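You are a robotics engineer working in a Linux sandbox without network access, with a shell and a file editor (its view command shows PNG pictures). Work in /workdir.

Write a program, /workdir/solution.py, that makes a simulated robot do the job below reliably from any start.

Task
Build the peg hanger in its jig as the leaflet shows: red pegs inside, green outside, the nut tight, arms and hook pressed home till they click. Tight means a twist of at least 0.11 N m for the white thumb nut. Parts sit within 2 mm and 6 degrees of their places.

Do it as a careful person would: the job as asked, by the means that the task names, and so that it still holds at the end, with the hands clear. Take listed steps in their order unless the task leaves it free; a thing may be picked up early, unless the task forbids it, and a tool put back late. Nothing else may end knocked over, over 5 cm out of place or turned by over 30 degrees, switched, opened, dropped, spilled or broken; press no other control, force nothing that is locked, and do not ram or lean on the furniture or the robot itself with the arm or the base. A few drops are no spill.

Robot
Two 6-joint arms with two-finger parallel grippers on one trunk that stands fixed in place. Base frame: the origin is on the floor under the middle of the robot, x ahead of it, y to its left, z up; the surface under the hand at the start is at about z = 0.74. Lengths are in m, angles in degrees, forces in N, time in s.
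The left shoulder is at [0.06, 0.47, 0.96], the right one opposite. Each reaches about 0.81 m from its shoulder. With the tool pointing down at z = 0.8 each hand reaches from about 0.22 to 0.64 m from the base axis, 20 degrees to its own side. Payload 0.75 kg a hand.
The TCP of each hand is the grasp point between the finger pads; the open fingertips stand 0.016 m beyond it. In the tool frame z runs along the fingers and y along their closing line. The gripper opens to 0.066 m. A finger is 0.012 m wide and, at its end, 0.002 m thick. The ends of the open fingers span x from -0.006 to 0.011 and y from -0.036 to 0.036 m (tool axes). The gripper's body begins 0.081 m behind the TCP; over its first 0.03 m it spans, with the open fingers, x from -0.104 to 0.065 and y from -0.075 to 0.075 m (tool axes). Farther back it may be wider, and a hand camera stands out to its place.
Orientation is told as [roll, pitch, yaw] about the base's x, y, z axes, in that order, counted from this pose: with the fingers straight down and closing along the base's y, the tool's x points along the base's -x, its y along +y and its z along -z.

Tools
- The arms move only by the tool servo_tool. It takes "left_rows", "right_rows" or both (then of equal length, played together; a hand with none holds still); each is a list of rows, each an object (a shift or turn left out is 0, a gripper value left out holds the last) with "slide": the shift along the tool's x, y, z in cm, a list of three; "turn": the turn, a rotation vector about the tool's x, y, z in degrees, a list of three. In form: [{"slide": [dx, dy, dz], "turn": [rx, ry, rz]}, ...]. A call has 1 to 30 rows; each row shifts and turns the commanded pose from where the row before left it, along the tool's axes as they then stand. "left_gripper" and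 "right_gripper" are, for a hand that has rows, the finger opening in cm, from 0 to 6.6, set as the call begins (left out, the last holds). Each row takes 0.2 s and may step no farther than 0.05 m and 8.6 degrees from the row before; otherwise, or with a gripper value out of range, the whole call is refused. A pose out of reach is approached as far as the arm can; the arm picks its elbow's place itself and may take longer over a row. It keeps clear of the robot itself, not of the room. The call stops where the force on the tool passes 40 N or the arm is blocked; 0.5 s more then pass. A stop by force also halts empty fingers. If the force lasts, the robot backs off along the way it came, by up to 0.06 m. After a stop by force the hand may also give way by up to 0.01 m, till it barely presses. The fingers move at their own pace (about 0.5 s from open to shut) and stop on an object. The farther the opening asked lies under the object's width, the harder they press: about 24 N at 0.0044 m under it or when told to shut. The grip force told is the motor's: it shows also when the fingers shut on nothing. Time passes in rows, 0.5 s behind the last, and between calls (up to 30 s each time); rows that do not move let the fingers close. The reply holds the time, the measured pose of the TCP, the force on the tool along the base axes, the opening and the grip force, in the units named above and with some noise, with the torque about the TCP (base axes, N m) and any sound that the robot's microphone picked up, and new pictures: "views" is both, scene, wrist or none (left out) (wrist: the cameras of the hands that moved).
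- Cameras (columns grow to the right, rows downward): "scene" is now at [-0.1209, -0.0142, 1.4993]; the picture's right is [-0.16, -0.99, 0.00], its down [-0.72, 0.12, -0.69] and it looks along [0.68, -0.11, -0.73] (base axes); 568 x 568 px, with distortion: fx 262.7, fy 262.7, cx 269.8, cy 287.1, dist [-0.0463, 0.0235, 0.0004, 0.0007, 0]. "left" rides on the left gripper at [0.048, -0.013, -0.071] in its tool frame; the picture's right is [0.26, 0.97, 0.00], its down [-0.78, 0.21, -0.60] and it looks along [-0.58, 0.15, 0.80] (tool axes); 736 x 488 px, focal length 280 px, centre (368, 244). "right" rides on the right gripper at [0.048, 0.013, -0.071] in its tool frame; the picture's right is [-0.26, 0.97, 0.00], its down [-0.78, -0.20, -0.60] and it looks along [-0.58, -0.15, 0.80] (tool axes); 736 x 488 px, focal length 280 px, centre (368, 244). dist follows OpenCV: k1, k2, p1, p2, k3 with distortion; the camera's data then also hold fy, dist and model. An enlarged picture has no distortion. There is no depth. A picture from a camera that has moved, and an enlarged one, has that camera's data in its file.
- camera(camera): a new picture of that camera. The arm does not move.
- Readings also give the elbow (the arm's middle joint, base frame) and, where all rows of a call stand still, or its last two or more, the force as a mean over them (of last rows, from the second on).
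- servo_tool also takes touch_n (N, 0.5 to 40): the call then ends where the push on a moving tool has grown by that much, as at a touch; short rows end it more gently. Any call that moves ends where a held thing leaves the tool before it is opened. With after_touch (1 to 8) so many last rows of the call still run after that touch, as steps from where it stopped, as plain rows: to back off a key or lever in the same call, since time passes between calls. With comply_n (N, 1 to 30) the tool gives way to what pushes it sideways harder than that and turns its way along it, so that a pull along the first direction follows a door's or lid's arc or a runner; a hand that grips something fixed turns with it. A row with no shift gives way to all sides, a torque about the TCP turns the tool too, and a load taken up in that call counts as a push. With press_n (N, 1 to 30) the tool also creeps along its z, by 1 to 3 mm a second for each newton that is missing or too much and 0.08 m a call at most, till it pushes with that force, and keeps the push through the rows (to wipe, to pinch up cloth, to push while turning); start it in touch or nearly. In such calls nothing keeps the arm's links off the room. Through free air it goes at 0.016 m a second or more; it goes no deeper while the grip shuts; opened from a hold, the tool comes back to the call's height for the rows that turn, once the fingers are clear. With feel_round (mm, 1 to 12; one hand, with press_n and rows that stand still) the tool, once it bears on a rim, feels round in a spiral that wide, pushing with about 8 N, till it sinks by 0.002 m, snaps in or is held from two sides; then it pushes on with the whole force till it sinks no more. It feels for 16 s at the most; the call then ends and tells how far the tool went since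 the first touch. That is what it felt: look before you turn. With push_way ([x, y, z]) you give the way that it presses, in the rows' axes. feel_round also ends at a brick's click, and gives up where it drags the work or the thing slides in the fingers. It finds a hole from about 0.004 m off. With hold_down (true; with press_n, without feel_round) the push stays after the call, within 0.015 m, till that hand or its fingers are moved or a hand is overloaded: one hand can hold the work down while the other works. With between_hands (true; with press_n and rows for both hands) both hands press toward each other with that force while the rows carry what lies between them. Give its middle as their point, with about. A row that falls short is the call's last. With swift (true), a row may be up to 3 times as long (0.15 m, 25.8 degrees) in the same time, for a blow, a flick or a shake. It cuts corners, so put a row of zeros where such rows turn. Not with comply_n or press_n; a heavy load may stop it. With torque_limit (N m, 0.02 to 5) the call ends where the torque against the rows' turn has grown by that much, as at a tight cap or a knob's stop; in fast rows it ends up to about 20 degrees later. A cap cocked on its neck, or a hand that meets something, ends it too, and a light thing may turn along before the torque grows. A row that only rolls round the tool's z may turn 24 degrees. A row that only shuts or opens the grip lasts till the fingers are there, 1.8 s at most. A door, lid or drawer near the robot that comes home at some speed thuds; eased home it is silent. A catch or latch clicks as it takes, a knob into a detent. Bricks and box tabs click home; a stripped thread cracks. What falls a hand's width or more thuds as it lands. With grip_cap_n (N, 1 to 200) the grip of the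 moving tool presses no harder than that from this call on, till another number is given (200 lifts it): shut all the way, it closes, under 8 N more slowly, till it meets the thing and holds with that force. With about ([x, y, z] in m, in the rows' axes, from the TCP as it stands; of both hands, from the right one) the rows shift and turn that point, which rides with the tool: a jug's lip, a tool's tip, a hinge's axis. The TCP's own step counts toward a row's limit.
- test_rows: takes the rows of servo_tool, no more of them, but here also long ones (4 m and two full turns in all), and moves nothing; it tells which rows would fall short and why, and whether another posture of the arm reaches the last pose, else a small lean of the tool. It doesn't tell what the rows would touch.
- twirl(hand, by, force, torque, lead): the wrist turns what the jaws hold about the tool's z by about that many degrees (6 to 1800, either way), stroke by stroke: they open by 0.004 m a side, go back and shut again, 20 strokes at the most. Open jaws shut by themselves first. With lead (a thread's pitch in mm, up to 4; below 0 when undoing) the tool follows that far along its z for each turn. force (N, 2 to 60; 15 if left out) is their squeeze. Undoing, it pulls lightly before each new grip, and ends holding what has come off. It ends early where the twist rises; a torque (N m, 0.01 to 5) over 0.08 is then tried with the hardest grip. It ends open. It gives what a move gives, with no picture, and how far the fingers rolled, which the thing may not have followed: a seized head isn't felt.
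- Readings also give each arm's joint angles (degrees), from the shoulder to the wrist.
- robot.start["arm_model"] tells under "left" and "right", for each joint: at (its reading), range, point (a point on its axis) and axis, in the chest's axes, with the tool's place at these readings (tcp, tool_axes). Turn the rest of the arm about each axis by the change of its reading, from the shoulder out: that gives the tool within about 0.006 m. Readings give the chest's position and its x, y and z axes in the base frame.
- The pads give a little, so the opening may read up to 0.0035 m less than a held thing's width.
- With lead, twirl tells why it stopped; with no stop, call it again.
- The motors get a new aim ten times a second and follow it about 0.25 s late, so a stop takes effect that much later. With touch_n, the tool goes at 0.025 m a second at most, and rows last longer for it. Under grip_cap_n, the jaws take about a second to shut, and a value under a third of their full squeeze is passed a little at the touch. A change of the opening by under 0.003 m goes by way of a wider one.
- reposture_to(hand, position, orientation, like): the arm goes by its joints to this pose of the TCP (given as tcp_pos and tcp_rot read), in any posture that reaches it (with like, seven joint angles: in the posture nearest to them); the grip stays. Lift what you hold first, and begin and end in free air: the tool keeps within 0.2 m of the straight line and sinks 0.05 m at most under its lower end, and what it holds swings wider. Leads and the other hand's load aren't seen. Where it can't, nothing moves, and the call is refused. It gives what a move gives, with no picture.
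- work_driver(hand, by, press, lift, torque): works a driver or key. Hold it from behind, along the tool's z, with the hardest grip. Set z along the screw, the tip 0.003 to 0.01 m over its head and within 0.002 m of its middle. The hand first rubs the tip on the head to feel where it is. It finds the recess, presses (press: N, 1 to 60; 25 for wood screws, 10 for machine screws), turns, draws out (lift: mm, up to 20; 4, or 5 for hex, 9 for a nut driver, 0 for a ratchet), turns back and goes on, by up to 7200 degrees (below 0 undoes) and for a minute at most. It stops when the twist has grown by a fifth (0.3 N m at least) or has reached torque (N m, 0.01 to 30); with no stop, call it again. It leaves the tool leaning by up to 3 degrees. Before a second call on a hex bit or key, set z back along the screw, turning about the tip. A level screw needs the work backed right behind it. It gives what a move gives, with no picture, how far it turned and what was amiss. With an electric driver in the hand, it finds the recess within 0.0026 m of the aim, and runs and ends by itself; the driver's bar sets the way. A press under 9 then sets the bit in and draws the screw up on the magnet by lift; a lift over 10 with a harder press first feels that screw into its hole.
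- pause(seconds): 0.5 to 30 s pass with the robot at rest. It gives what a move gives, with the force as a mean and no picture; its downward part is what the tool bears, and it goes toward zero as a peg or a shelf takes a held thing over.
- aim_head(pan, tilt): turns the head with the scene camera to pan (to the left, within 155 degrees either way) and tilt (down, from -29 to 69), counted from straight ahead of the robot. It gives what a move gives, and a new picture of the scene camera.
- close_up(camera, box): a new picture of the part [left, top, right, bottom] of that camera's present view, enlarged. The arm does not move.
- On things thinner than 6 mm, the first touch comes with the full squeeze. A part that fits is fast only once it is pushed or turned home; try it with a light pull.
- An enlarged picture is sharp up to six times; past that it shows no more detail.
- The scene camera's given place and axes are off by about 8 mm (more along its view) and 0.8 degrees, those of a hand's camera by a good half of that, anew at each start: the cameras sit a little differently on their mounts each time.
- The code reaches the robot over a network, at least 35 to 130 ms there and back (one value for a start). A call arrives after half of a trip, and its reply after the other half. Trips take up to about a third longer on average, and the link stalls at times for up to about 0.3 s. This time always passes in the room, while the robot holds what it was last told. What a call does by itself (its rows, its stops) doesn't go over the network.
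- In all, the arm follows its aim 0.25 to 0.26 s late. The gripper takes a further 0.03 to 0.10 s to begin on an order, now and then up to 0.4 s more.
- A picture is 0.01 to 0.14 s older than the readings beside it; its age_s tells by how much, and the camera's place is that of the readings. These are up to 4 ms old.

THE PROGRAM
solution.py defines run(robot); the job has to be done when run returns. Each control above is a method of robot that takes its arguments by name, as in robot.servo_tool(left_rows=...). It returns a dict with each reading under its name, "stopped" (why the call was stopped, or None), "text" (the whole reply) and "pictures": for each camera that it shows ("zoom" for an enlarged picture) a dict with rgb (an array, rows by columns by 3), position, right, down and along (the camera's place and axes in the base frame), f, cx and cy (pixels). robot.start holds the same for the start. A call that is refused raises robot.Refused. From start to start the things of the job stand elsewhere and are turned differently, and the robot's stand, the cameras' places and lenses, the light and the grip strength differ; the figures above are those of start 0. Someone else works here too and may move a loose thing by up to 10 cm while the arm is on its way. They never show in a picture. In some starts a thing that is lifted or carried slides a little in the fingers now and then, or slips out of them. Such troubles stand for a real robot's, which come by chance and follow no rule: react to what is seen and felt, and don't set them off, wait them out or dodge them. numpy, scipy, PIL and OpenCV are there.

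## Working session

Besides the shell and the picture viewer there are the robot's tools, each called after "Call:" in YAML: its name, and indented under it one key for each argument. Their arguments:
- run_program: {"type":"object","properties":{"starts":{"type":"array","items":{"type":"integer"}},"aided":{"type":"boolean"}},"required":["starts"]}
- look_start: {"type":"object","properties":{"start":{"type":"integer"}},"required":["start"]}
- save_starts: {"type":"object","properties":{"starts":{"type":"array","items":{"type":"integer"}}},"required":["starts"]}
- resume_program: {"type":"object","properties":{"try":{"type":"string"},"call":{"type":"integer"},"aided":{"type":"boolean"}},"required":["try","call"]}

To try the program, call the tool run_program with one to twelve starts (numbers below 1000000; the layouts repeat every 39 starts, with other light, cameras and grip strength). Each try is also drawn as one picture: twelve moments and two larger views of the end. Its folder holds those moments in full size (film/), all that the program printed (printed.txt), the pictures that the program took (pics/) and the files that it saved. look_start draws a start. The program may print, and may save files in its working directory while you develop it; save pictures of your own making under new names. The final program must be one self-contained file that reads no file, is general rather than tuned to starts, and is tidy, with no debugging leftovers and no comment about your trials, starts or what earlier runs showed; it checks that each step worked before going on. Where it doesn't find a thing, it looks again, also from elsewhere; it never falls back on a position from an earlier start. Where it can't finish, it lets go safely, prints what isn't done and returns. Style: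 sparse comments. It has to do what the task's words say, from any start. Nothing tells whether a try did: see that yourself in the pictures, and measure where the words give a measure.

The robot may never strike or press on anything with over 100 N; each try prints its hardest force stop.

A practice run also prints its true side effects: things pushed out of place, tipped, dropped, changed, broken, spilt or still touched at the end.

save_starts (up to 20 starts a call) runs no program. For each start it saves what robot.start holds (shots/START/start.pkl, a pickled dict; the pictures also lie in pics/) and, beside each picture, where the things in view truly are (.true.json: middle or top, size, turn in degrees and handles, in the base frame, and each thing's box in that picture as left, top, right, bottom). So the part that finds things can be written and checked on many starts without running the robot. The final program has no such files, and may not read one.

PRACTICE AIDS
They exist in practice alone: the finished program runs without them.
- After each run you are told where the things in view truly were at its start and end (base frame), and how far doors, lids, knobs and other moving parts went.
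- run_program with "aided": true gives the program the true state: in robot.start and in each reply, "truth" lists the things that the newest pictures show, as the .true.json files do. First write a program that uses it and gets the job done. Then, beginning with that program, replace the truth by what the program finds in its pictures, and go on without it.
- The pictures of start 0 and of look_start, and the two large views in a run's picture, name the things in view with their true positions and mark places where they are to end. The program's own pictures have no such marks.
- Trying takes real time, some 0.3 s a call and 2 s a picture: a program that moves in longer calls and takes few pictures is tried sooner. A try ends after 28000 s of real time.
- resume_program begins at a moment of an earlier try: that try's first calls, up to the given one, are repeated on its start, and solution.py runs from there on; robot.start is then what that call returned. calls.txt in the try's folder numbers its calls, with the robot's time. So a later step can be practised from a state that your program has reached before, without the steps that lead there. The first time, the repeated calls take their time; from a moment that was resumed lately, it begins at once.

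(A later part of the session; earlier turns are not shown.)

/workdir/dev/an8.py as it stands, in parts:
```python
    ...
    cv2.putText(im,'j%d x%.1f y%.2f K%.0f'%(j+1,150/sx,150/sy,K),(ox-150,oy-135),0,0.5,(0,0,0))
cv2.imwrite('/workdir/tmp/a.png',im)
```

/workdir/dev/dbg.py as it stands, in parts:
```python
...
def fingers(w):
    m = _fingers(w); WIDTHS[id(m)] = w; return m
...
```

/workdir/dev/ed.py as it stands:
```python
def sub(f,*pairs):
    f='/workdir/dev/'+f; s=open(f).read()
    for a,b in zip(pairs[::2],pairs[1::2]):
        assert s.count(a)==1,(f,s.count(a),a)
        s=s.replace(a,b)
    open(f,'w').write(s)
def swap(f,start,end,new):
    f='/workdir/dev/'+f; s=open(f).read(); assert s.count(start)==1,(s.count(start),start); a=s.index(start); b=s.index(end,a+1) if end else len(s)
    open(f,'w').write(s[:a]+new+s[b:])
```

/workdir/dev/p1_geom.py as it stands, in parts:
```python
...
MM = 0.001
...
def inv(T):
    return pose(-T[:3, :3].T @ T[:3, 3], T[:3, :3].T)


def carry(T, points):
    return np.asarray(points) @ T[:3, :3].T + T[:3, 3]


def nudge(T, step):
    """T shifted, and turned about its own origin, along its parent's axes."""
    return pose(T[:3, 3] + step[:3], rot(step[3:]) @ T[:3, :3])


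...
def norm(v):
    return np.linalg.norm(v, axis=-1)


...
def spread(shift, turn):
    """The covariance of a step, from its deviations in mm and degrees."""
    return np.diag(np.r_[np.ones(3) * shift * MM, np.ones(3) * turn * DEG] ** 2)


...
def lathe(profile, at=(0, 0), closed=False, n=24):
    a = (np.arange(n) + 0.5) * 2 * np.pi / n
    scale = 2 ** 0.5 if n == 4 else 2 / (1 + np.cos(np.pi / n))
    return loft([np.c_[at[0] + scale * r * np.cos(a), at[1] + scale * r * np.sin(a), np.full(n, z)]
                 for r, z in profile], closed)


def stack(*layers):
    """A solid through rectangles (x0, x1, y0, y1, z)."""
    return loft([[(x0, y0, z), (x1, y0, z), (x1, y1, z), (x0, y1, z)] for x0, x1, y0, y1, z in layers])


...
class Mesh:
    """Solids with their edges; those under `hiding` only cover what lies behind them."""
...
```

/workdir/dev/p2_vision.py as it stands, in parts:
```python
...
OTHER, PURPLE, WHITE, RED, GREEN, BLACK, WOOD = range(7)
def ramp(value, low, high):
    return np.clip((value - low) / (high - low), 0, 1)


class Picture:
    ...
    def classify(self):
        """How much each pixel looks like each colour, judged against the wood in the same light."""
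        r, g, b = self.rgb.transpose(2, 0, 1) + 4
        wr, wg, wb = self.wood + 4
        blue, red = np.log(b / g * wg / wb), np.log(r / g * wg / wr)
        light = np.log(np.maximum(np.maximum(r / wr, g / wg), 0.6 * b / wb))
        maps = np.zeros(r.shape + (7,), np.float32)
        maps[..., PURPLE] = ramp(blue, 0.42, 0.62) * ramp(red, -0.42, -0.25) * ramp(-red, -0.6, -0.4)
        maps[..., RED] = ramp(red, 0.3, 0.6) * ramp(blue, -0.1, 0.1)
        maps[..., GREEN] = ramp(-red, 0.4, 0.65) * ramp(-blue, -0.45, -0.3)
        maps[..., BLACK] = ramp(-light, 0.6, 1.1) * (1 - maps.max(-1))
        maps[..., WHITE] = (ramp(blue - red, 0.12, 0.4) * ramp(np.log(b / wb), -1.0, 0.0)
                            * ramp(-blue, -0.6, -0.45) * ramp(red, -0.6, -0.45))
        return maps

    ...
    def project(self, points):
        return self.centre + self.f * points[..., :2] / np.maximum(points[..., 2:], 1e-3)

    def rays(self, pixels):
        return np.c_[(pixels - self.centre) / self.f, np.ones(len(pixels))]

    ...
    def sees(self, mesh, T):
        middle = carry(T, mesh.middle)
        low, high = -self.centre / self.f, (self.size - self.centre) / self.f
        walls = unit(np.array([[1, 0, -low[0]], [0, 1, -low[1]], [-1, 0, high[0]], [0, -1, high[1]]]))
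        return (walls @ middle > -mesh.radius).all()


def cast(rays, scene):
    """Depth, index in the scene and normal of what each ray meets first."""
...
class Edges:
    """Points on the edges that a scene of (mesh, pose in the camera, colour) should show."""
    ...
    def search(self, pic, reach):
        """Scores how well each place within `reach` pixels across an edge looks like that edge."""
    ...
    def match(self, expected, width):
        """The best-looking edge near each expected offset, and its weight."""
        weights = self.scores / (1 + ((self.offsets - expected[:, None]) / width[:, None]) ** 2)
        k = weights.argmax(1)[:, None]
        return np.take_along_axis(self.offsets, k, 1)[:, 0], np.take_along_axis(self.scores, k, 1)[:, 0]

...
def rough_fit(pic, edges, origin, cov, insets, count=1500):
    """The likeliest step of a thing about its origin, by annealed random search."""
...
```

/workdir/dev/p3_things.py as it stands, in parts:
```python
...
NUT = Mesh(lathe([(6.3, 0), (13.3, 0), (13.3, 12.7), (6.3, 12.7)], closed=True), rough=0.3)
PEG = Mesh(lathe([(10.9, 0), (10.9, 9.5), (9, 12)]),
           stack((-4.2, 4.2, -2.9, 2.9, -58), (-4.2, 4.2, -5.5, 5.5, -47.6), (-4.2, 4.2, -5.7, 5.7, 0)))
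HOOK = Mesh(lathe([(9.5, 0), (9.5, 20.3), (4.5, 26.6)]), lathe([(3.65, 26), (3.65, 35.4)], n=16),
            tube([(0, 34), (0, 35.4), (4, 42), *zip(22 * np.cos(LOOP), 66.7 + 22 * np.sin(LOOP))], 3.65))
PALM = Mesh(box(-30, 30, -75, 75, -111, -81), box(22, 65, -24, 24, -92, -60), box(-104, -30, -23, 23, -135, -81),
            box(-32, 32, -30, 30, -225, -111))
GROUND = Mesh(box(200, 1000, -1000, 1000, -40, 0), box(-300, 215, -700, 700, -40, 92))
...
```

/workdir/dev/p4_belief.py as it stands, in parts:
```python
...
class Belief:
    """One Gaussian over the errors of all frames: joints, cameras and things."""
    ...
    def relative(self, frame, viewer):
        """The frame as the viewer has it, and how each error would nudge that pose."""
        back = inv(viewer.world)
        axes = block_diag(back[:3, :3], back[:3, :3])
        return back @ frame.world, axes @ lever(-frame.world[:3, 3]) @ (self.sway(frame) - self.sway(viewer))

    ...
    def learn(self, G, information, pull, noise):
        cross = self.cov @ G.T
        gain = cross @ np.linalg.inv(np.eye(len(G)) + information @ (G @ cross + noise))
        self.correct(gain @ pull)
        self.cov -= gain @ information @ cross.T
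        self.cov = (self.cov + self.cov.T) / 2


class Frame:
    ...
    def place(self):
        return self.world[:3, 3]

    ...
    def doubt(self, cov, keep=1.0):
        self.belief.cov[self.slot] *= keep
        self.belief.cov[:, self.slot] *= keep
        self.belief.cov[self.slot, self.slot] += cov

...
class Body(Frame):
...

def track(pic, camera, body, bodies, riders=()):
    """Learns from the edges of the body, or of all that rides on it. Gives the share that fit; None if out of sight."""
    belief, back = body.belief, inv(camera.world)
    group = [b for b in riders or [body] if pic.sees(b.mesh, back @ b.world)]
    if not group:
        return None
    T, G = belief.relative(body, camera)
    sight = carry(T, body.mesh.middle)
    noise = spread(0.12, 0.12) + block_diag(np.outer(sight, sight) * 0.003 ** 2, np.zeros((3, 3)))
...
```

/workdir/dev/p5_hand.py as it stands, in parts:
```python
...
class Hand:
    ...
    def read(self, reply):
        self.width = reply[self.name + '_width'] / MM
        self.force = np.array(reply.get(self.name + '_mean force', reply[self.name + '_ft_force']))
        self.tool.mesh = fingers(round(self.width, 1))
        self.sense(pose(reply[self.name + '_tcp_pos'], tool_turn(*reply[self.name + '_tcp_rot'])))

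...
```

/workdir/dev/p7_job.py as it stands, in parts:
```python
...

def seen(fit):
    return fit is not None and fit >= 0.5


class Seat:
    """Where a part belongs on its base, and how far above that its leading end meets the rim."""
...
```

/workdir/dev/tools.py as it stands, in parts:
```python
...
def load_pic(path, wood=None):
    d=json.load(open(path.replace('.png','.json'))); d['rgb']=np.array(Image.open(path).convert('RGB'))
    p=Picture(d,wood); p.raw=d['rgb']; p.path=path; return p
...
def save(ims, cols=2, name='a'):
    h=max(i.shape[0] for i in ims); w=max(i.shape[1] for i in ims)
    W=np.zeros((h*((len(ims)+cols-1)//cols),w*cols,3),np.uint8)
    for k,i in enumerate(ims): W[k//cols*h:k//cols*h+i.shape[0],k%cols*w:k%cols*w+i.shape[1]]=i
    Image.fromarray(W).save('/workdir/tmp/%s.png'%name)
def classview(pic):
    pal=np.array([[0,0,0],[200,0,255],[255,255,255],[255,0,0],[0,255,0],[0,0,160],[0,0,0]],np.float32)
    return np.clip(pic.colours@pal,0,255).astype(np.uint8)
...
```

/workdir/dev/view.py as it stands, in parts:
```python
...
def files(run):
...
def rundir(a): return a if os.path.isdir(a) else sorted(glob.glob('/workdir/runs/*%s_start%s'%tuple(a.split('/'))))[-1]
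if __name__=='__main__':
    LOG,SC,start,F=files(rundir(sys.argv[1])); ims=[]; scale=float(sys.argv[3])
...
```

```bash
cd /workdir/dev
cat > cs.py <<'E'
# colour scatter from fitted scenes
import sys; sys.argv=sys.argv[:1]+sys.argv[1:]
exec(open('/workdir/dev/view.py').read().split("if __name__")[0])
data=[]
rng=np.random.default_rng(0)
for run in sys.argv[1:]:
    LOG,SC,start,F=files(rundir(run))
    for n in sorted(SC):
        if n not in F or rng.random()>0.45: continue
        sc=SC[n]; p=load_pic(F[n],sc[2])
        scene=[(globals()[m] if isinstance(m,str) else fingers(m[1] or 66),T,c) for _,m,T,c in sc[0]]
        px=rng.random((2500,2))*(p.size-12)+6
        hits=np.array([cast(p.rays(px+d),scene)[1] for d in ((0,0),(5,0),(-5,0),(0,5),(0,-5))]); h=hits[0]; ok=(hits==h).all(0)&(h>=0)
        for i,(m,T,c) in enumerate(scene):
            if i<len(sc[1]) and (sc[1][i] or 0)<0.6: continue
            if i>=len(sc[1]) and c not in (WOOD,BLACK): continue
            if m is GROUND or m is PALM: continue
            k=np.nonzero(ok&(h==i))[0][:60 if c not in (WOOD,BLACK) else 25]; a=px[k].astype(int)
            data.append(np.c_[p.rgb[a[:,1],a[:,0]],np.tile(p.wood,(len(k),1)),np.full(len(k),c),np.full(len(k),int(run.split('/')[1])),np.full(len(k),n)])
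np.save('/workdir/tmp/col_%s.npy'%sys.argv[1].replace('/','_'),np.vstack(data))
E
(python3 cs.py 014/0 014/3 & python3 cs.py 014/1 014/2; wait); ls ../tmp/col*; ls ../runs
cat > cs2.py <<'E'
import numpy as np,glob,cv2
from PIL import Image
D=np.vstack([np.load(f) for f in glob.glob('/workdir/tmp/col_*.npy')])
ims=[]
pal={1:(200,0,255),2:(255,255,255),3:(255,0,0),4:(0,255,0),5:(0,90,255),6:(220,160,60)}
for s in np.unique(D[:,7]):
    d=D[D[:,7]==s]; np.random.shuffle(d); r,g,b=(d[:,:3]+4).T; wr,wg,wb=(d[:,3:6]+4).T
    blue,red=np.log(b/g*wg/wb),np.log(r/g*wg/wr)
    im=np.zeros((500,600,3),np.uint8)
    for v in np.arange(-2,2.1,.5): cv2.line(im,(int(300+v*170),0),(int(300+v*170),500),(50,50,50) if v else (120,120,120)); cv2.line(im,(0,int(350-v*170)),(600,int(350-v*170)),(50,50,50) if v else (120,120,120))
    for x,y,c in zip(red,blue,d[:,6]):
        X,Y=int(300+x*170),int(350-y*170)
        if 0<=X<600 and 0<=Y<500: im[Y,X]=pal[int(c)]
    cv2.putText(im,str(s),(4,14),0,.5,(255,255,0)); ims.append(im)
while len(ims)%2: ims.append(ims[0]*0)
Image.fromarray(np.vstack([np.hstack(ims[i:i+2]) for i in range(0,len(ims),2)])).save('/workdir/tmp/a.png')
E
python3 cs2.py
```

```text
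../tmp/col_014_0.npy
../tmp/col_014_1.npy
002_start0
003_start0
004_start1
004_start12
004_start15
004_start7
005_start0
006_start0
007_start0
007_start7
008_start0
008_start12
009_start0
010_start0
011_start0
012_start0
013_start0
013_start1
013_start2
013_start3
014_start0
014_start1
014_start2
014_start3
```

View /workdir/tmp/a.png

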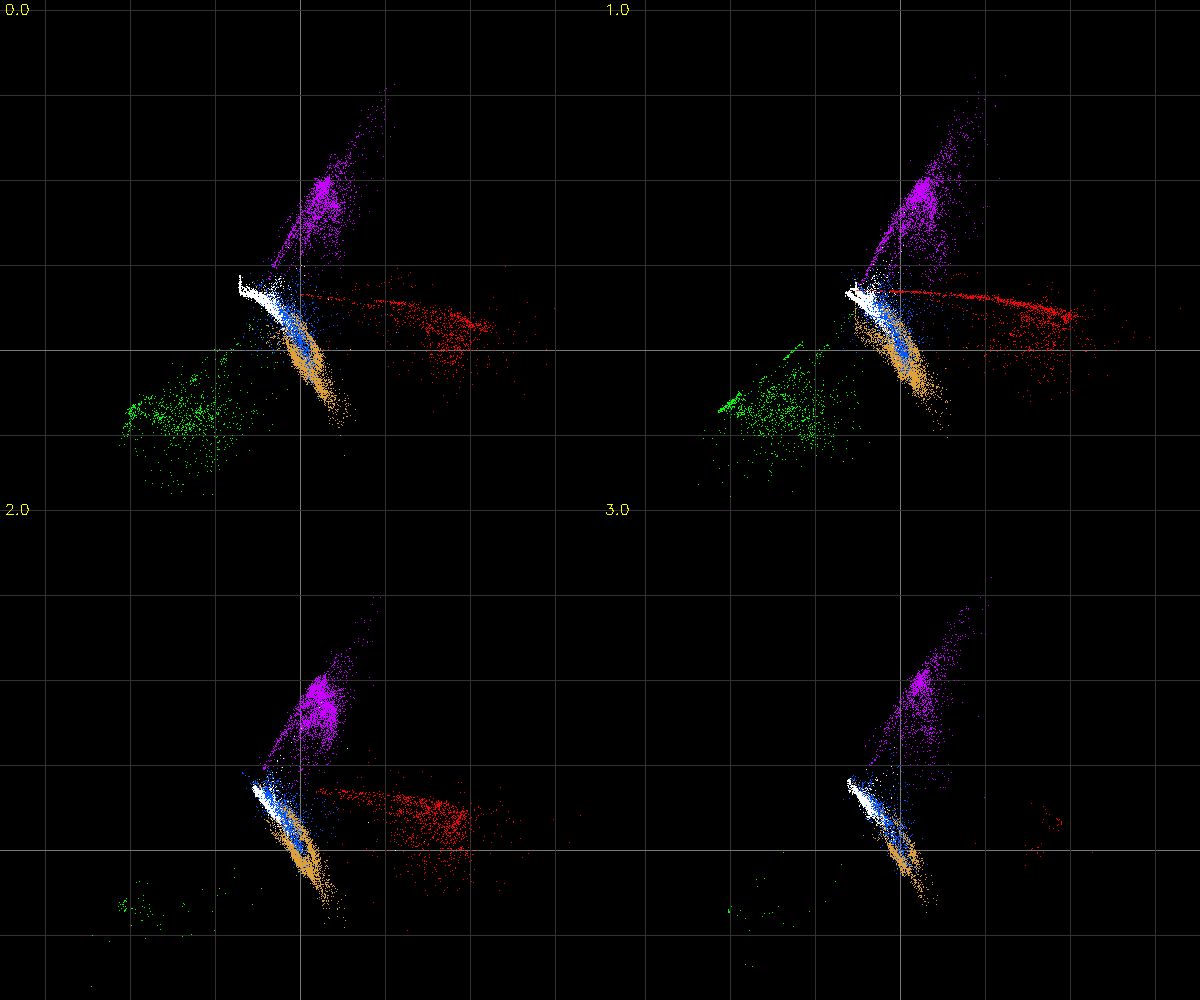

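```bash
cd /workdir/dev; grep "see left .* peg" ../runs/014_start1/trace.txt | awk '{print $1,$4,$6}' | tr '\n' ';'; cat > crop.py <<'E'
# crop.py RUN name cols size n...  crops round the named body, raw + overlay
exec(open('/workdir/dev/view.py').read().split("if __name__")[0])
LOG,SC,start,F=files(rundir(sys.argv[1])); name=sys.argv[2]; S=int(sys.argv[4]); ims=[]
for a in sys.argv[5:]:
    n=int(a.rstrip('cr')); sc=SC[n]; p=load_pic(F[n],sc[2])
    scene=[(globals()[m] if isinstance(m,str) else fingers(m[1] or 66),T,c) for _,m,T,c in sc[0]]
    i=max(k for k in range(len(sc[1])) if name in sc[0][k][0]); m,T,c=scene[i]
    px=p.project(carry(T,m.points)); mid=(px.min(0)+px.max(0))/2; half=(px.max(0)-px.min(0)).max()*0.56+4; k=S/2/half
    M=np.array([[k,0,S/2-k*(mid[0]-.5)-.5],[0,k,S/2-k*(mid[1]-.5)-.5]])
    im=cv2.warpAffine(classview(p) if a[-1]=='c' else p.raw,M,(S,S),flags=cv2.INTER_CUBIC)
    if a[-1] not in 'r':
        E=Edges(p,scene,[i],3/k)
        for q,o in zip(E.pixels,E.outline):
            x,y=((q-mid)*k+S/2).astype(int)
            if 0<=x<S and 0<=y<S: im[y,x]=(255,255,0) if o else (0,255,255)
    cv2.putText(im,a+' %.2f'%(sc[1][i] or 0),(4,14),0,0.5,(255,255,0),1); ims.append(im)
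save(ims,int(sys.argv[3]))
E
```

```text
553 red 0.88;556 red 0.88;566 red 0.61;584 red 0.91;587 red 0.88;602 red 0.53;617 red 0.49;620 red 0.84;631 red 0.73;650 red 0.88;653 red 0.81;666 red 0.52;682 green 0.87;685 green 0.89;702 green 0.9;719 green 0.87;722 green 0.86;736 green 0.95;756 green 0.85;759 green 0.87;769 green 0.96;785 green 0.68;788 green 0.69;799 green 0.9;
```

```bash
cd /workdir/dev; python3 crop.py 014/1 peg 4 340 553 566 587 602 617 650 685 719 736 756 785 799
```

```text
(no output)
```

View /workdir/tmp/a.png

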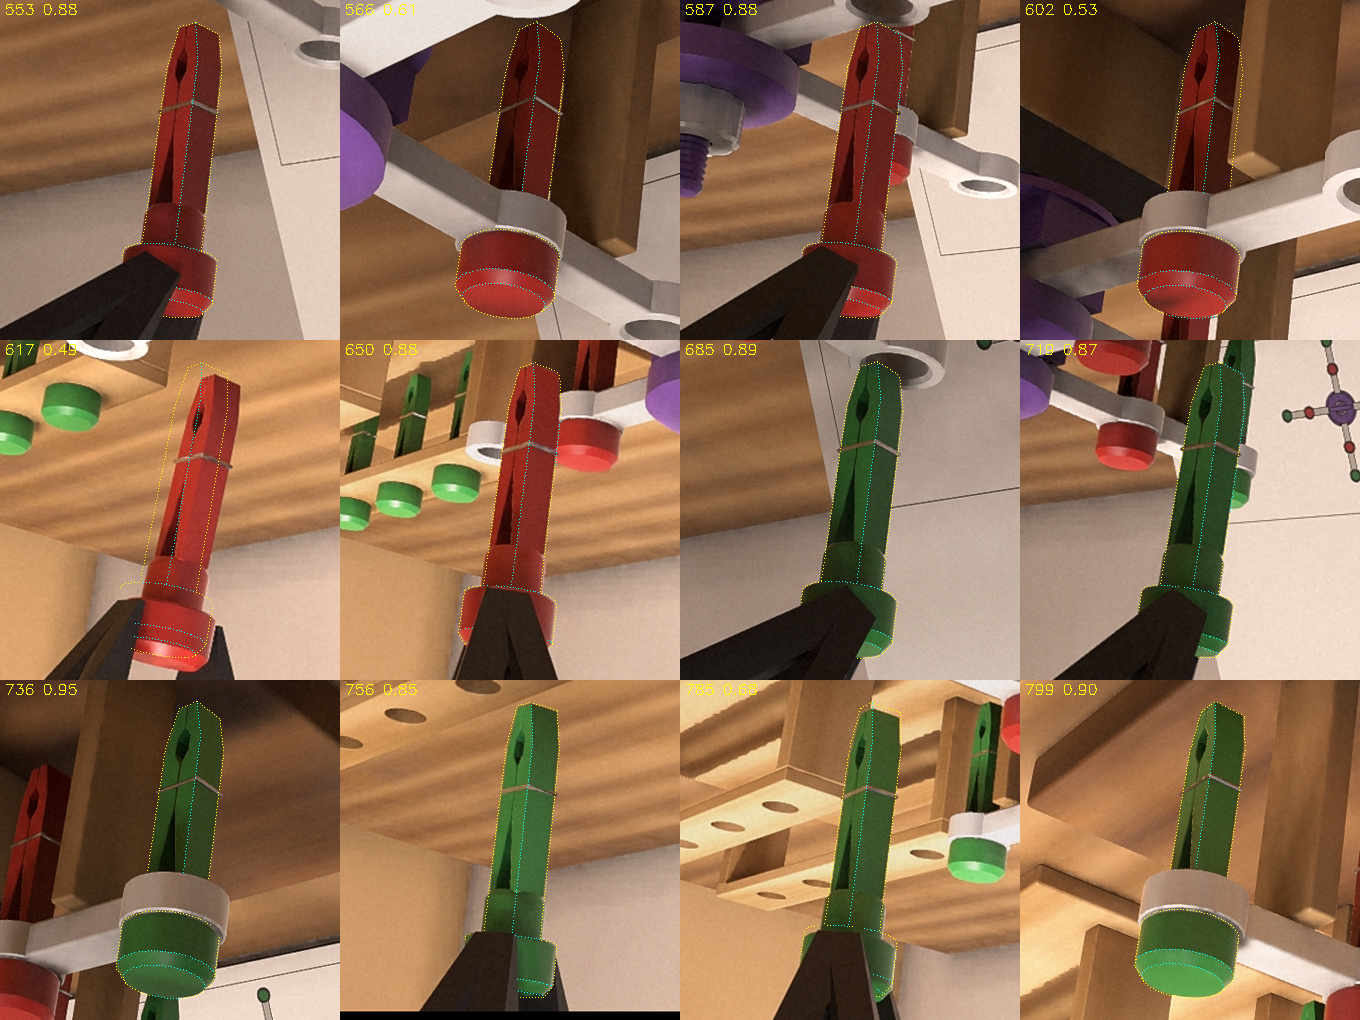

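```bash
cd /workdir/dev; python3 - <<'E'
from ed import *
swap('p4_belief.py','def track(pic',None,'''class Sighting:
    """The edges of a body, or of all that rides on it, fitted to a picture; `slack` is added to its doubt."""

    def __init__(self, pic, camera, body, bodies, riders=(), slack=np.zeros((6, 6))):
        self.pic, self.body, self.slack, self.fit = pic, body, slack, None
        belief, back = body.belief, inv(camera.world)
        self.group = [(b, inv(body.world) @ b.world) for b in riders or [body] if pic.sees(b.mesh, back @ b.world)]
        if not self.group:
            return
        self.T, self.G = belief.relative(body, camera)
        sight = carry(self.T, body.mesh.middle)
        self.noise = spread(0.12, 0.12) + block_diag(np.outer(sight, sight) * 0.003 ** 2, np.zeros((3, 3)))
        self.noise += spread(1, 0.6) * bool(riders)
        cov = self.G @ belief.cov @ self.G.T + self.noise + self.G[:, body.slot] @ slack @ self.G[:, body.slot].T
        self.share = belief.cov @ self.G.T @ np.linalg.inv(cov)
        self.others = [(b, *belief.relative(b, camera)) for b in bodies
                       if b not in (riders or [body]) and pic.sees(b.mesh, back @ b.world)]
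        self.spacing = np.clip(pic.f * self.group[0][0].mesh.radius / norm(sight) / 14, 2.5, 7) * len(self.group) ** 0.5
        self.fit = self.solve(cov, 0.5 * MM if riders else body.mesh.rough)

    def outline(self, step):
        scene = [(b.mesh, nudge(self.T, step) @ local, b.colour) for b, local in self.group]
        scene += [(b.mesh, nudge(T, G @ self.share @ step), b.colour) for b, T, G in self.others]
        edges = Edges(self.pic, scene, range(len(self.group)), self.spacing)
        slopes, own = edges.slopes(self.pic), np.array([b.colour for b, _ in self.group])[edges.item]
        swell = np.where(edges.colours[0] == own, 1, -1) * edges.outline
        return edges, np.c_[slopes, np.cross(edges.points - self.T[:3, 3] - step[:3], slopes), swell]

    def solve(self, cov, rough):
        """Gives the share of the outline that fits; None if it is out of sight."""
        x, prior = np.zeros(7), np.linalg.inv(block_diag(cov, 0.4 ** 2))
        edges, J = self.outline(x[:6])
        if edges.outline.sum() < 15:
            return None
        vague = np.sqrt(np.mean((J[:, :6] @ cov * J[:, :6]).sum(1)))
        if vague > 2:
            insets = [w for w in (12, 8, 6, 4) if w < vague] + [3, 2.5, 2]
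            x[:6] = rough_fit(self.pic, edges, self.T[:3, 3], cov, insets)
        for reach in (7, 4):
            if x.any():
                edges, J = self.outline(x[:6])
            if edges.outline.sum() < 15:
                return None
            edges.search(self.pic, reach)
            sigma = np.hypot(0.45, rough * self.pic.f / edges.points[:, 2])
            start = np.r_[x[:6], 0]
            for width in np.geomspace(reach, 1.5, 4):
                expected = J @ (x - start)
                offsets, scores = edges.match(expected, width * np.maximum(sigma, 1))
                weights = scores / (1 + ((offsets - expected) / (width * np.maximum(sigma, 1))) ** 2) ** 2
                weights *= min(1, 50 / (weights.sum() + 1e-9)) / sigma ** 2
                information, pull = J.T * weights @ J, J.T * weights @ (offsets + J @ start)
                x = np.linalg.solve(information + prior, pull)
        swell = information[:6, 6] / (information[6, 6] + prior[6, 6])
        self.information = information[:6, :6] - np.outer(swell, information[6, :6])
        self.pull, self.step = pull[:6] - swell * pull[6], x[:6]
        fit = np.mean(((abs(offsets - J @ (x - start)) < 2.5 * sigma) & (scores > 0.25))[edges.outline])
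        return fit if x @ prior @ x < 45 else min(fit, 0.49)


def seen(fit):
    return fit is not None and fit >= 0.5


def track(pic, camera, body, bodies, riders=(), slacks=()):
    """Learns from a sighting. Where it fits poorly, a clearly better one with more slack takes its place."""
    best = Sighting(pic, camera, body, bodies, riders)
    for slack in slacks:
        if best.fit is None or best.fit > 0.8:
            break
        other = Sighting(pic, camera, body, bodies, riders, slack)
        if (other.fit or 0) > max(best.fit + 0.12, 0.62):
            best = other
    if seen(best.fit):
        body.doubt(best.slack)
        body.belief.learn(best.G, best.information, best.pull, best.noise)
    return best.fit
''')
sub('p7_job.py','''def seen(fit):
    return fit is not None and fit >= 0.5


''','')
sub('p2_vision.py','''        maps[..., PURPLE] = ramp(blue, 0.42, 0.62) * ramp(red, -0.42, -0.25) * ramp(-red, -0.6, -0.4)
        maps[..., RED] = ramp(red, 0.3, 0.6) * ramp(blue, -0.1, 0.1)
        maps[..., GREEN] = ramp(-red, 0.4, 0.65) * ramp(-blue, -0.45, -0.3)
''','''        tint = red + 0.6 * blue
        maps[..., PURPLE] = ramp(tint, 0.05, 0.25) * ramp(blue - red, 0.05, 0.25) * ramp(blue, 0.35, 0.55)
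        maps[..., RED] = ramp(tint, 0.3, 0.55) * ramp(red - blue, -0.15, 0.1)
        maps[..., GREEN] = ramp(-tint, 0.22, 0.45)
''') if 0 else None
E
sed -n 1,32p p2_vision.py | grep -n "maps\[" 
cat > reg.py <<'E'
# offline regression of tracks: reg.py RUN[,RUN] name-filter
import sys,os
exec(open('/workdir/dev/view.py').read().split("if __name__")[0]); exec(open('/workdir/dev/p4_belief.py').read())
def mesh_of(m): return globals()[m] if isinstance(m,str) else fingers(m[1] or 66)
def cases(runs,name,every=1):
    out=[]
    for run in runs:
        d=rundir(run); LOG,SC,start,F=files(d)
        for t in pickle.load(open(d+'/tracks.pkl','rb')):
            if name in t['body'][0] and not t['riders'] and t['fit'] is not None and t['n'] in F:
                kw=LOG[t['n']-1]['kw']; t.update(run=run,file=F[t['n']],cam=kw['camera']); out.append(t)
    return out[::every]
def setup(t,at='prior'):
    B=Belief(); root=Frame(B,None,np.eye(4),np.zeros((6,6))); n,m,T,c=t['body']
    body=Body(n,mesh_of(m),c,root,T if at=='prior' else t['after'],t['cov'])
    D=t['after']@inv(T) if at!='prior' else np.eye(4)
    others=[Body(n,mesh_of(m),c,root,U,np.zeros((6,6))) for n,m,U,c in t['others']]
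    return root,body,others
def view_kind(t): return t['cam']+(' near' if norm(t['body'][2][:3,3])<0.1 else '')
if __name__=='__main__':
    res={}
    for t in cases(sys.argv[1].split(','),sys.argv[2],int(sys.argv[3]) if len(sys.argv)>3 else 1):
        p=load_pic(t['file'],t['wood']); root,body,others=setup(t); s=Sighting(p,root,body,others)
        res.setdefault((t['body'][0],view_kind(t)),[]).append((t['fit'],s.fit or 0,t['run'],t['n']))
    for k,v in sorted(res.items()):
        a=np.array([x[:2] for x in v]); print(k,len(v),'old',np.percentile(a[:,0],[10,50]),'new',np.percentile(a[:,1],[10,50]),'low:',' '.join('%s:%d(%.2f)'%(x[2],x[3],x[1]) for x in sorted(v,key=lambda x:x[1])[:4] if x[1]<0.6))
E
time python3 reg.py 014/0,014/1,014/2 peg
```

```text
('green peg', 'left') 24 old [0.36 0.88] new [0.36 0.88] low: 014/0:742(0.09) 014/0:729(0.14) 014/0:732(0.22)
('green peg', 'right') 74 old [0.48 0.66] new [0.48 0.68] low: 014/0:741(0.04) 014/1:753(0.38) 014/1:752(0.40) 014/1:747(0.42)
('green peg', 'scene') 20 old [0.84 0.92] new [0.84 0.91] low: 
('red peg', 'left') 39 old [0.23 0.73] new [0.23 0.63] low: 014/2:619(0.03) 014/2:592(0.16) 014/0:561(0.18) 014/2:581(0.21)
('red peg', 'right') 101 old [0.59 0.86] new [0.6  0.87] low: 014/2:618(0.22) 014/0:588(0.41) 014/0:587(0.49) 014/0:586(0.49)
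('red peg', 'scene') 24 old [0.75 0.88] new [0.75 0.88] low: 
real	0m28.595s
user	0m38.890s
sys	0m0.556s
```

```bash
cd /workdir/dev; python3 - <<'E'
from ed import *
sub('p2_vision.py','''        maps[..., PURPLE] = ramp(blue, 0.42, 0.62) * ramp(red, -0.42, -0.25) * ramp(-red, -0.6, -0.4)
        maps[..., RED] = ramp(red, 0.3, 0.6) * ramp(blue, -0.1, 0.1)
        maps[..., GREEN] = ramp(-red, 0.4, 0.65) * ramp(-blue, -0.45, -0.3)
''','''        tint = red + 0.6 * blue
        maps[..., PURPLE] = ramp(tint, 0.05, 0.25) * ramp(blue - red, 0.05, 0.25) * ramp(blue, 0.35, 0.55)
        maps[..., RED] = ramp(tint, 0.3, 0.55) * ramp(red - blue, -0.15, 0.1)
        maps[..., GREEN] = ramp(-tint, 0.22, 0.45)
''')
E
cat > pegfit.py <<'E'
import sys
src=open('/workdir/dev/reg.py').read(); exec(src[:src.rindex("if __name__")])
names='R h r2 H rn ln bx by0 by1 zt bt L'.split()
v0=np.array([10.9,9.5,9,12,7.0,10,4.2,5.7,5.5,47.6,2.9,58])
def mk(v):
    R,h,r2,H,rn,ln,bx,by0,by1,zt,bt,L=v
    return Mesh(lathe([(R,0),(R,h),(r2,H)]),lathe([(rn,-ln),(rn,0)]),stack((-bx,bx,-bt,bt,-L),(-bx,bx,-by1,by1,-zt),(-bx,bx,-by0,by0,-ln)))
C=[t for t in cases(['014/0','014/1','014/2'],'peg') if t['fit']>0.6 and t['cam']!='scene']
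C=[t for t in C if t['cam']=='left']+[t for t in C if t['cam']=='right'][::3]
P=[load_pic(t['file'],t['wood']) for t in C]; print(len(C))
v=v0.copy()
for it in range(4):
    PEG=mk(v); D=[(mk(v+0.01*e).points-PEG.points)/0.01 for e in np.eye(len(v))]
    A=np.eye(len(v))/1.0**2; b=np.zeros(len(v)); fits=[]
    for t,p in zip(C,P):
        root,body,others=setup(t,'after'); s=Sighting(p,root,body,others,slack=spread(.5,1))
        if not seen(s.fit): continue
        fits.append(s.fit); s.spacing=3; E,J=s.outline(s.step); E.search(p,4); sig=np.hypot(.45,.15*MM*p.f/E.points[:,2]); off,sc=E.match(np.zeros(len(J)),2*sig)
        Rm=nudge(s.T,s.step)[:3,:3]; e=PEG.edges[E.edge]; sl=E.slopes(p)
        K=np.array([(((d[e[:,0]]*(1-E.along[:,None])+d[e[:,1]]*E.along[:,None])@Rm.T)*sl).sum(1) for d in D]).T
        w=sc/(1+(off/(2.5*sig))**2)**2/sig**2*0.2
        N=J.T*w@J+np.linalg.inv(block_diag(spread(1,2),.3**2)); M=K.T*w@J@np.linalg.inv(N)
        A+=K.T*w@K-M@(J.T*w@K); b+=K.T*w@off-M@(J.T*w@off)
    v=v+1.3*np.linalg.solve(A,b); print(np.mean(fits),dict(zip(names,v.round(2).tolist())))
E
time python3 pegfit.py
```

```text
94
0.9527711345848464 {'R': 10.85, 'h': 9.11, 'r2': 8.91, 'H': 11.7, 'rn': 7.09, 'ln': 10.24, 'bx': 4.01, 'by0': 5.67, 'by1': 5.4, 'zt': 47.45, 'bt': 2.91, 'L': 58.18}
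0.9529409551711392 {'R': 10.8, 'h': 8.99, 'r2': 8.87, 'H': 11.58, 'rn': 7.07, 'ln': 10.35, 'bx': 4.01, 'by0': 5.69, 'by1': 5.38, 'zt': 47.61, 'bt': 2.92, 'L': 58.31}
0.9517842188364294 {'R': 10.77, 'h': 8.96, 'r2': 8.85, 'H': 11.56, 'rn': 7.06, 'ln': 10.42, 'bx': 4.0, 'by0': 5.68, 'by1': 5.38, 'zt': 47.63, 'bt': 2.91, 'L': 58.32}
0.9547890155453815 {'R': 10.75, 'h': 8.94, 'r2': 8.84, 'H': 11.55, 'rn': 7.06, 'ln': 10.48, 'bx': 4.0, 'by0': 5.68, 'by1': 5.38, 'zt': 47.64, 'bt': 2.91, 'L': 58.32}
real	0m34.795s
user	0m58.657s
sys	0m3.095s
```

```bash
cd /workdir/dev; python3 - <<'E'
from ed import *
swap('p3_things.py','PEG = Mesh','HOOK = Mesh','''PEG = Mesh(lathe([(10.8, 0), (10.8, 9), (8.85, 11.6)]), lathe([(7.05, -10.4), (7.05, 0)]),
           stack((-4, 4, -2.9, 2.9, -58.3), (-4, 4, -5.4, 5.4, -47.6), (-4, 4, -5.7, 5.7, -10.4)))
''')
E
export OMP_NUM_THREADS=1; (python3 reg.py 014/0,014/1,014/2 peg; python3 reg.py 014/0,014/1,014/2,014/3 hook;python3 reg.py 014/0,014/1,014/2,014/3 fingers) > ../tmp/r1 & (for n in arm disc nut hub; do python3 reg.py 014/0,014/1,014/2,014/3 $n 3; done) > ../tmp/r2; wait; cat ../tmp/r1 ../tmp/r2
```

```text
('green peg', 'left') 24 old [0.36 0.88] new [0.4  0.98] low: 014/0:742(0.05) 014/0:732(0.19) 014/0:729(0.25)
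('green peg', 'right') 74 old [0.48 0.66] new [0.9  0.96] low: 014/0:741(0.05) 014/1:752(0.45)
('green peg', 'scene') 20 old [0.84 0.92] new [0.93 0.96] low: 
('red peg', 'left') 39 old [0.23 0.73] new [0.23 0.94] low: 014/2:619(0.05) 014/0:558(0.14) 014/2:592(0.17) 014/2:581(0.19)
('red peg', 'right') 101 old [0.59 0.86] new [0.82 0.95] low: 014/2:618(0.27)
('red peg', 'scene') 24 old [0.75 0.88] new [0.88 0.98] low: 
('hook', 'left') 19 old [0.64 0.9 ] new [0.68 0.93] low: 014/3:30(0.56)
('hook', 'left near') 2 old [0.86 0.88] new [0.89 0.9 ] low: 
('hook', 'right') 7 old [0.64 0.7 ] new [0.71 0.78] low: 
('hook', 'scene') 5 old [0.94 0.95] new [0.93 0.94] low: 
('fingers', 'left near') 16 old [0.67 0.98] new [0.67 0.98] low: 014/3:9(0.54)
('fingers', 'right near') 16 old [0.97 1.  ] new [0.97 0.99] low: 
('arm', 'left') 64 old [0.71 0.85] new [0.71 0.86] low: 014/0:742(0.10) 014/0:89(0.40) 014/2:190(0.54)
('arm', 'left near') 12 old [0.71 0.84] new [0.71 0.84] low: 
('arm', 'right') 51 old [0.81 0.92] new [0.8  0.93] low: 
('arm', 'right near') 24 old [0.71 0.82] new [0.71 0.82] low: 014/2:87(0.56)
('arm', 'scene') 16 old [0.9  0.97] new [0.9  0.97] low: 
('cover disc', 'left') 24 old [0.75 0.89] new [0.81 0.93] low: 
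('cover disc', 'right') 20 old [0.92 0.98] new [0.92 0.98] low: 
('cover disc', 'scene') 4 old [0.93 0.95] new [0.94 0.96] low: 
('thumb nut', 'left') 20 old [0.63 0.96] new [0.64 0.97] low: 014/1:337(0.53) 014/0:318(0.57)
('thumb nut', 'right') 17 old [0.68 0.98] new [0.82 0.98] low: 
('thumb nut', 'scene') 3 old [0.88 0.96] new [0.88 0.96] low: 
('hub', 'left') 33 old [0.79 0.95] new [0.85 0.97] low: 
('hub', 'right') 28 old [0.9  0.95] new [0.89 0.94] low: 014/1:193(0.54)
('hub', 'right near') 4 old [0.9  0.98] new [0.89 0.96] low: 
('hub', 'scene') 1 old [0.88 0.88] new [0.99 0.99] low: 
```

```bash
cd /workdir/dev; python3 crop.py 014/1 hook 4 340 804 810 813 815 818 826 827 802; cp ../tmp/a.png ../tmp/b.png; grep -E "see (left|right) arm" ../runs/014_start1/trace.txt | head -16 | awk '{print $1,$3,$5}' | tr '\n' ';';  grep -E "see (left|right) cover" ../runs/014_start1/trace.txt | head -16 | awk '{print $1,$3,$6}' | tr '\n' ';'
```

```text
30 left 0.98;30 left 0.94;30 left 0.95;30 left 0.91;58 left 0.97;60 left 0.96;64 left 0.92;66 left 0.87;74 right 0.97;76 right 0.97;81 right 0.96;84 right 0.72;85 right 0.73;86 left 0.8;88 right 0.69;89 left 0.71;30 left 1.0;271 left 0.75;273 left 0.73;278 left 0.8;280 left 0.69;289 right 0.85;291 right 0.88;302 right 0.81;305 right 0.89;306 right 0.92;307 left 0.86;309 right 0.97;310 left 0.81;320 right 1.0;321 left 0.95;363 right 0.95;
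```

View /workdir/tmp/b.png

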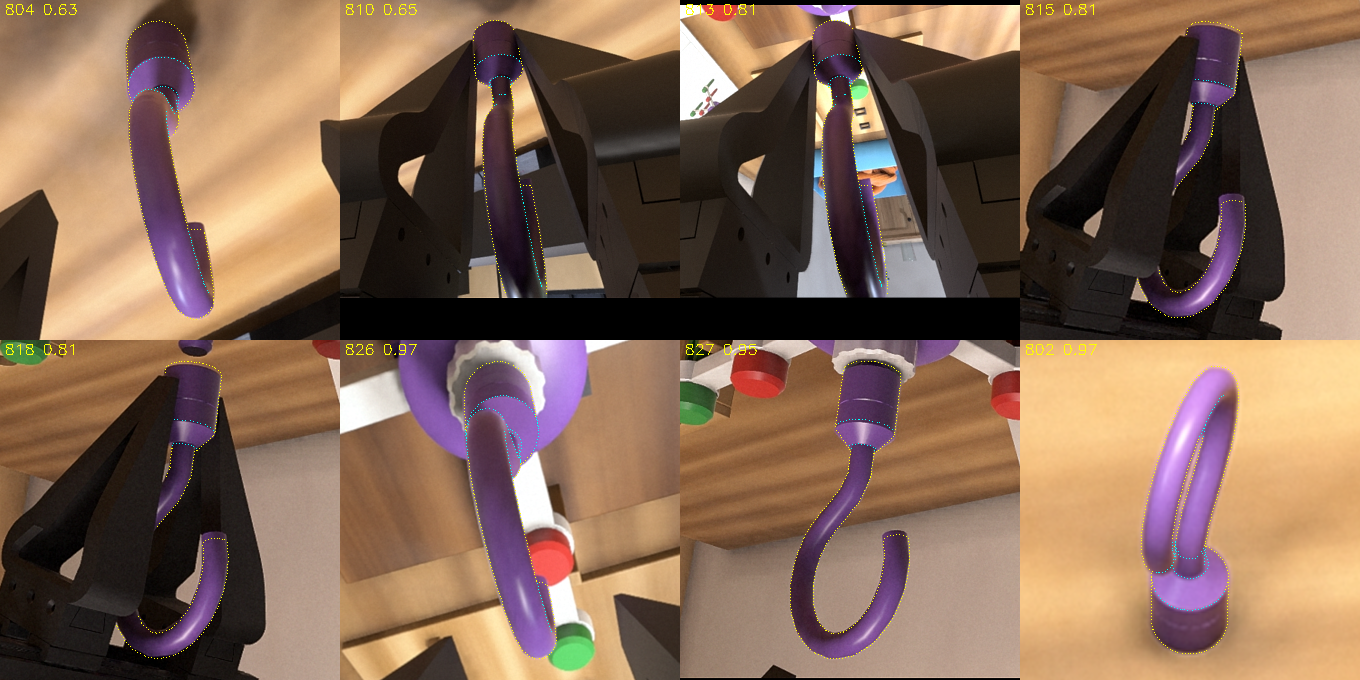

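```bash
cd /workdir; python3 - <<'E'
import json,glob
seen={}
for f in glob.glob('shots/*/pics/*.true.json'):
    d=json.load(open(f)); d=d if isinstance(d,list) else d.get('things',d)
    for t in d:
        seen.setdefault(t['name'],[]).append(t)
for k,v in seen.items(): print(k,len(v),{tuple(t.get('size',())) for t in v}, [x for x in v[0] if x not in('name','size')] if 'hub' in k else '')
E
cd dev; python3 crop.py 014/1 arm 4 340 58 64 74 81 84 86 88 89; cp ../tmp/a.png ../tmp/b.png; python3 crop.py 014/1 disc 4 340 271 273 278 280 289 302 307 310; python3 - <<'E'
from PIL import Image
import numpy as np
Image.fromarray(np.vstack([np.array(Image.open('/workdir/tmp/%s.png'%n)) for n in 'ba'])).save('/workdir/tmp/b.png')
E
```

```text
white hanger arm 240 {(0.122, 0.023, 0.021)} 
red hanging peg 240 {(0.022, 0.022, 0.07)} 
green hanging peg 240 {(0.022, 0.022, 0.07)} 
purple cover disc 60 {(0.054, 0.054, 0.011)} 
white thumb nut 60 {(0.027, 0.027, 0.013)} 
purple swivel hook 60 {(0.054, 0.02, 0.093)} 
purple hanger hub 15 {(0.066, 0.066, 0.077)} ['centre', 'yaw', 'tilt', 'foot_top_z', 'box']
peg board 21 {(0.24, 0.2, 0.075)} 
arm board 15 {(0.26, 0.25, 0.021)} 
orange t-shirt 6 {()} 
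dish cloth 3 {()} 
```

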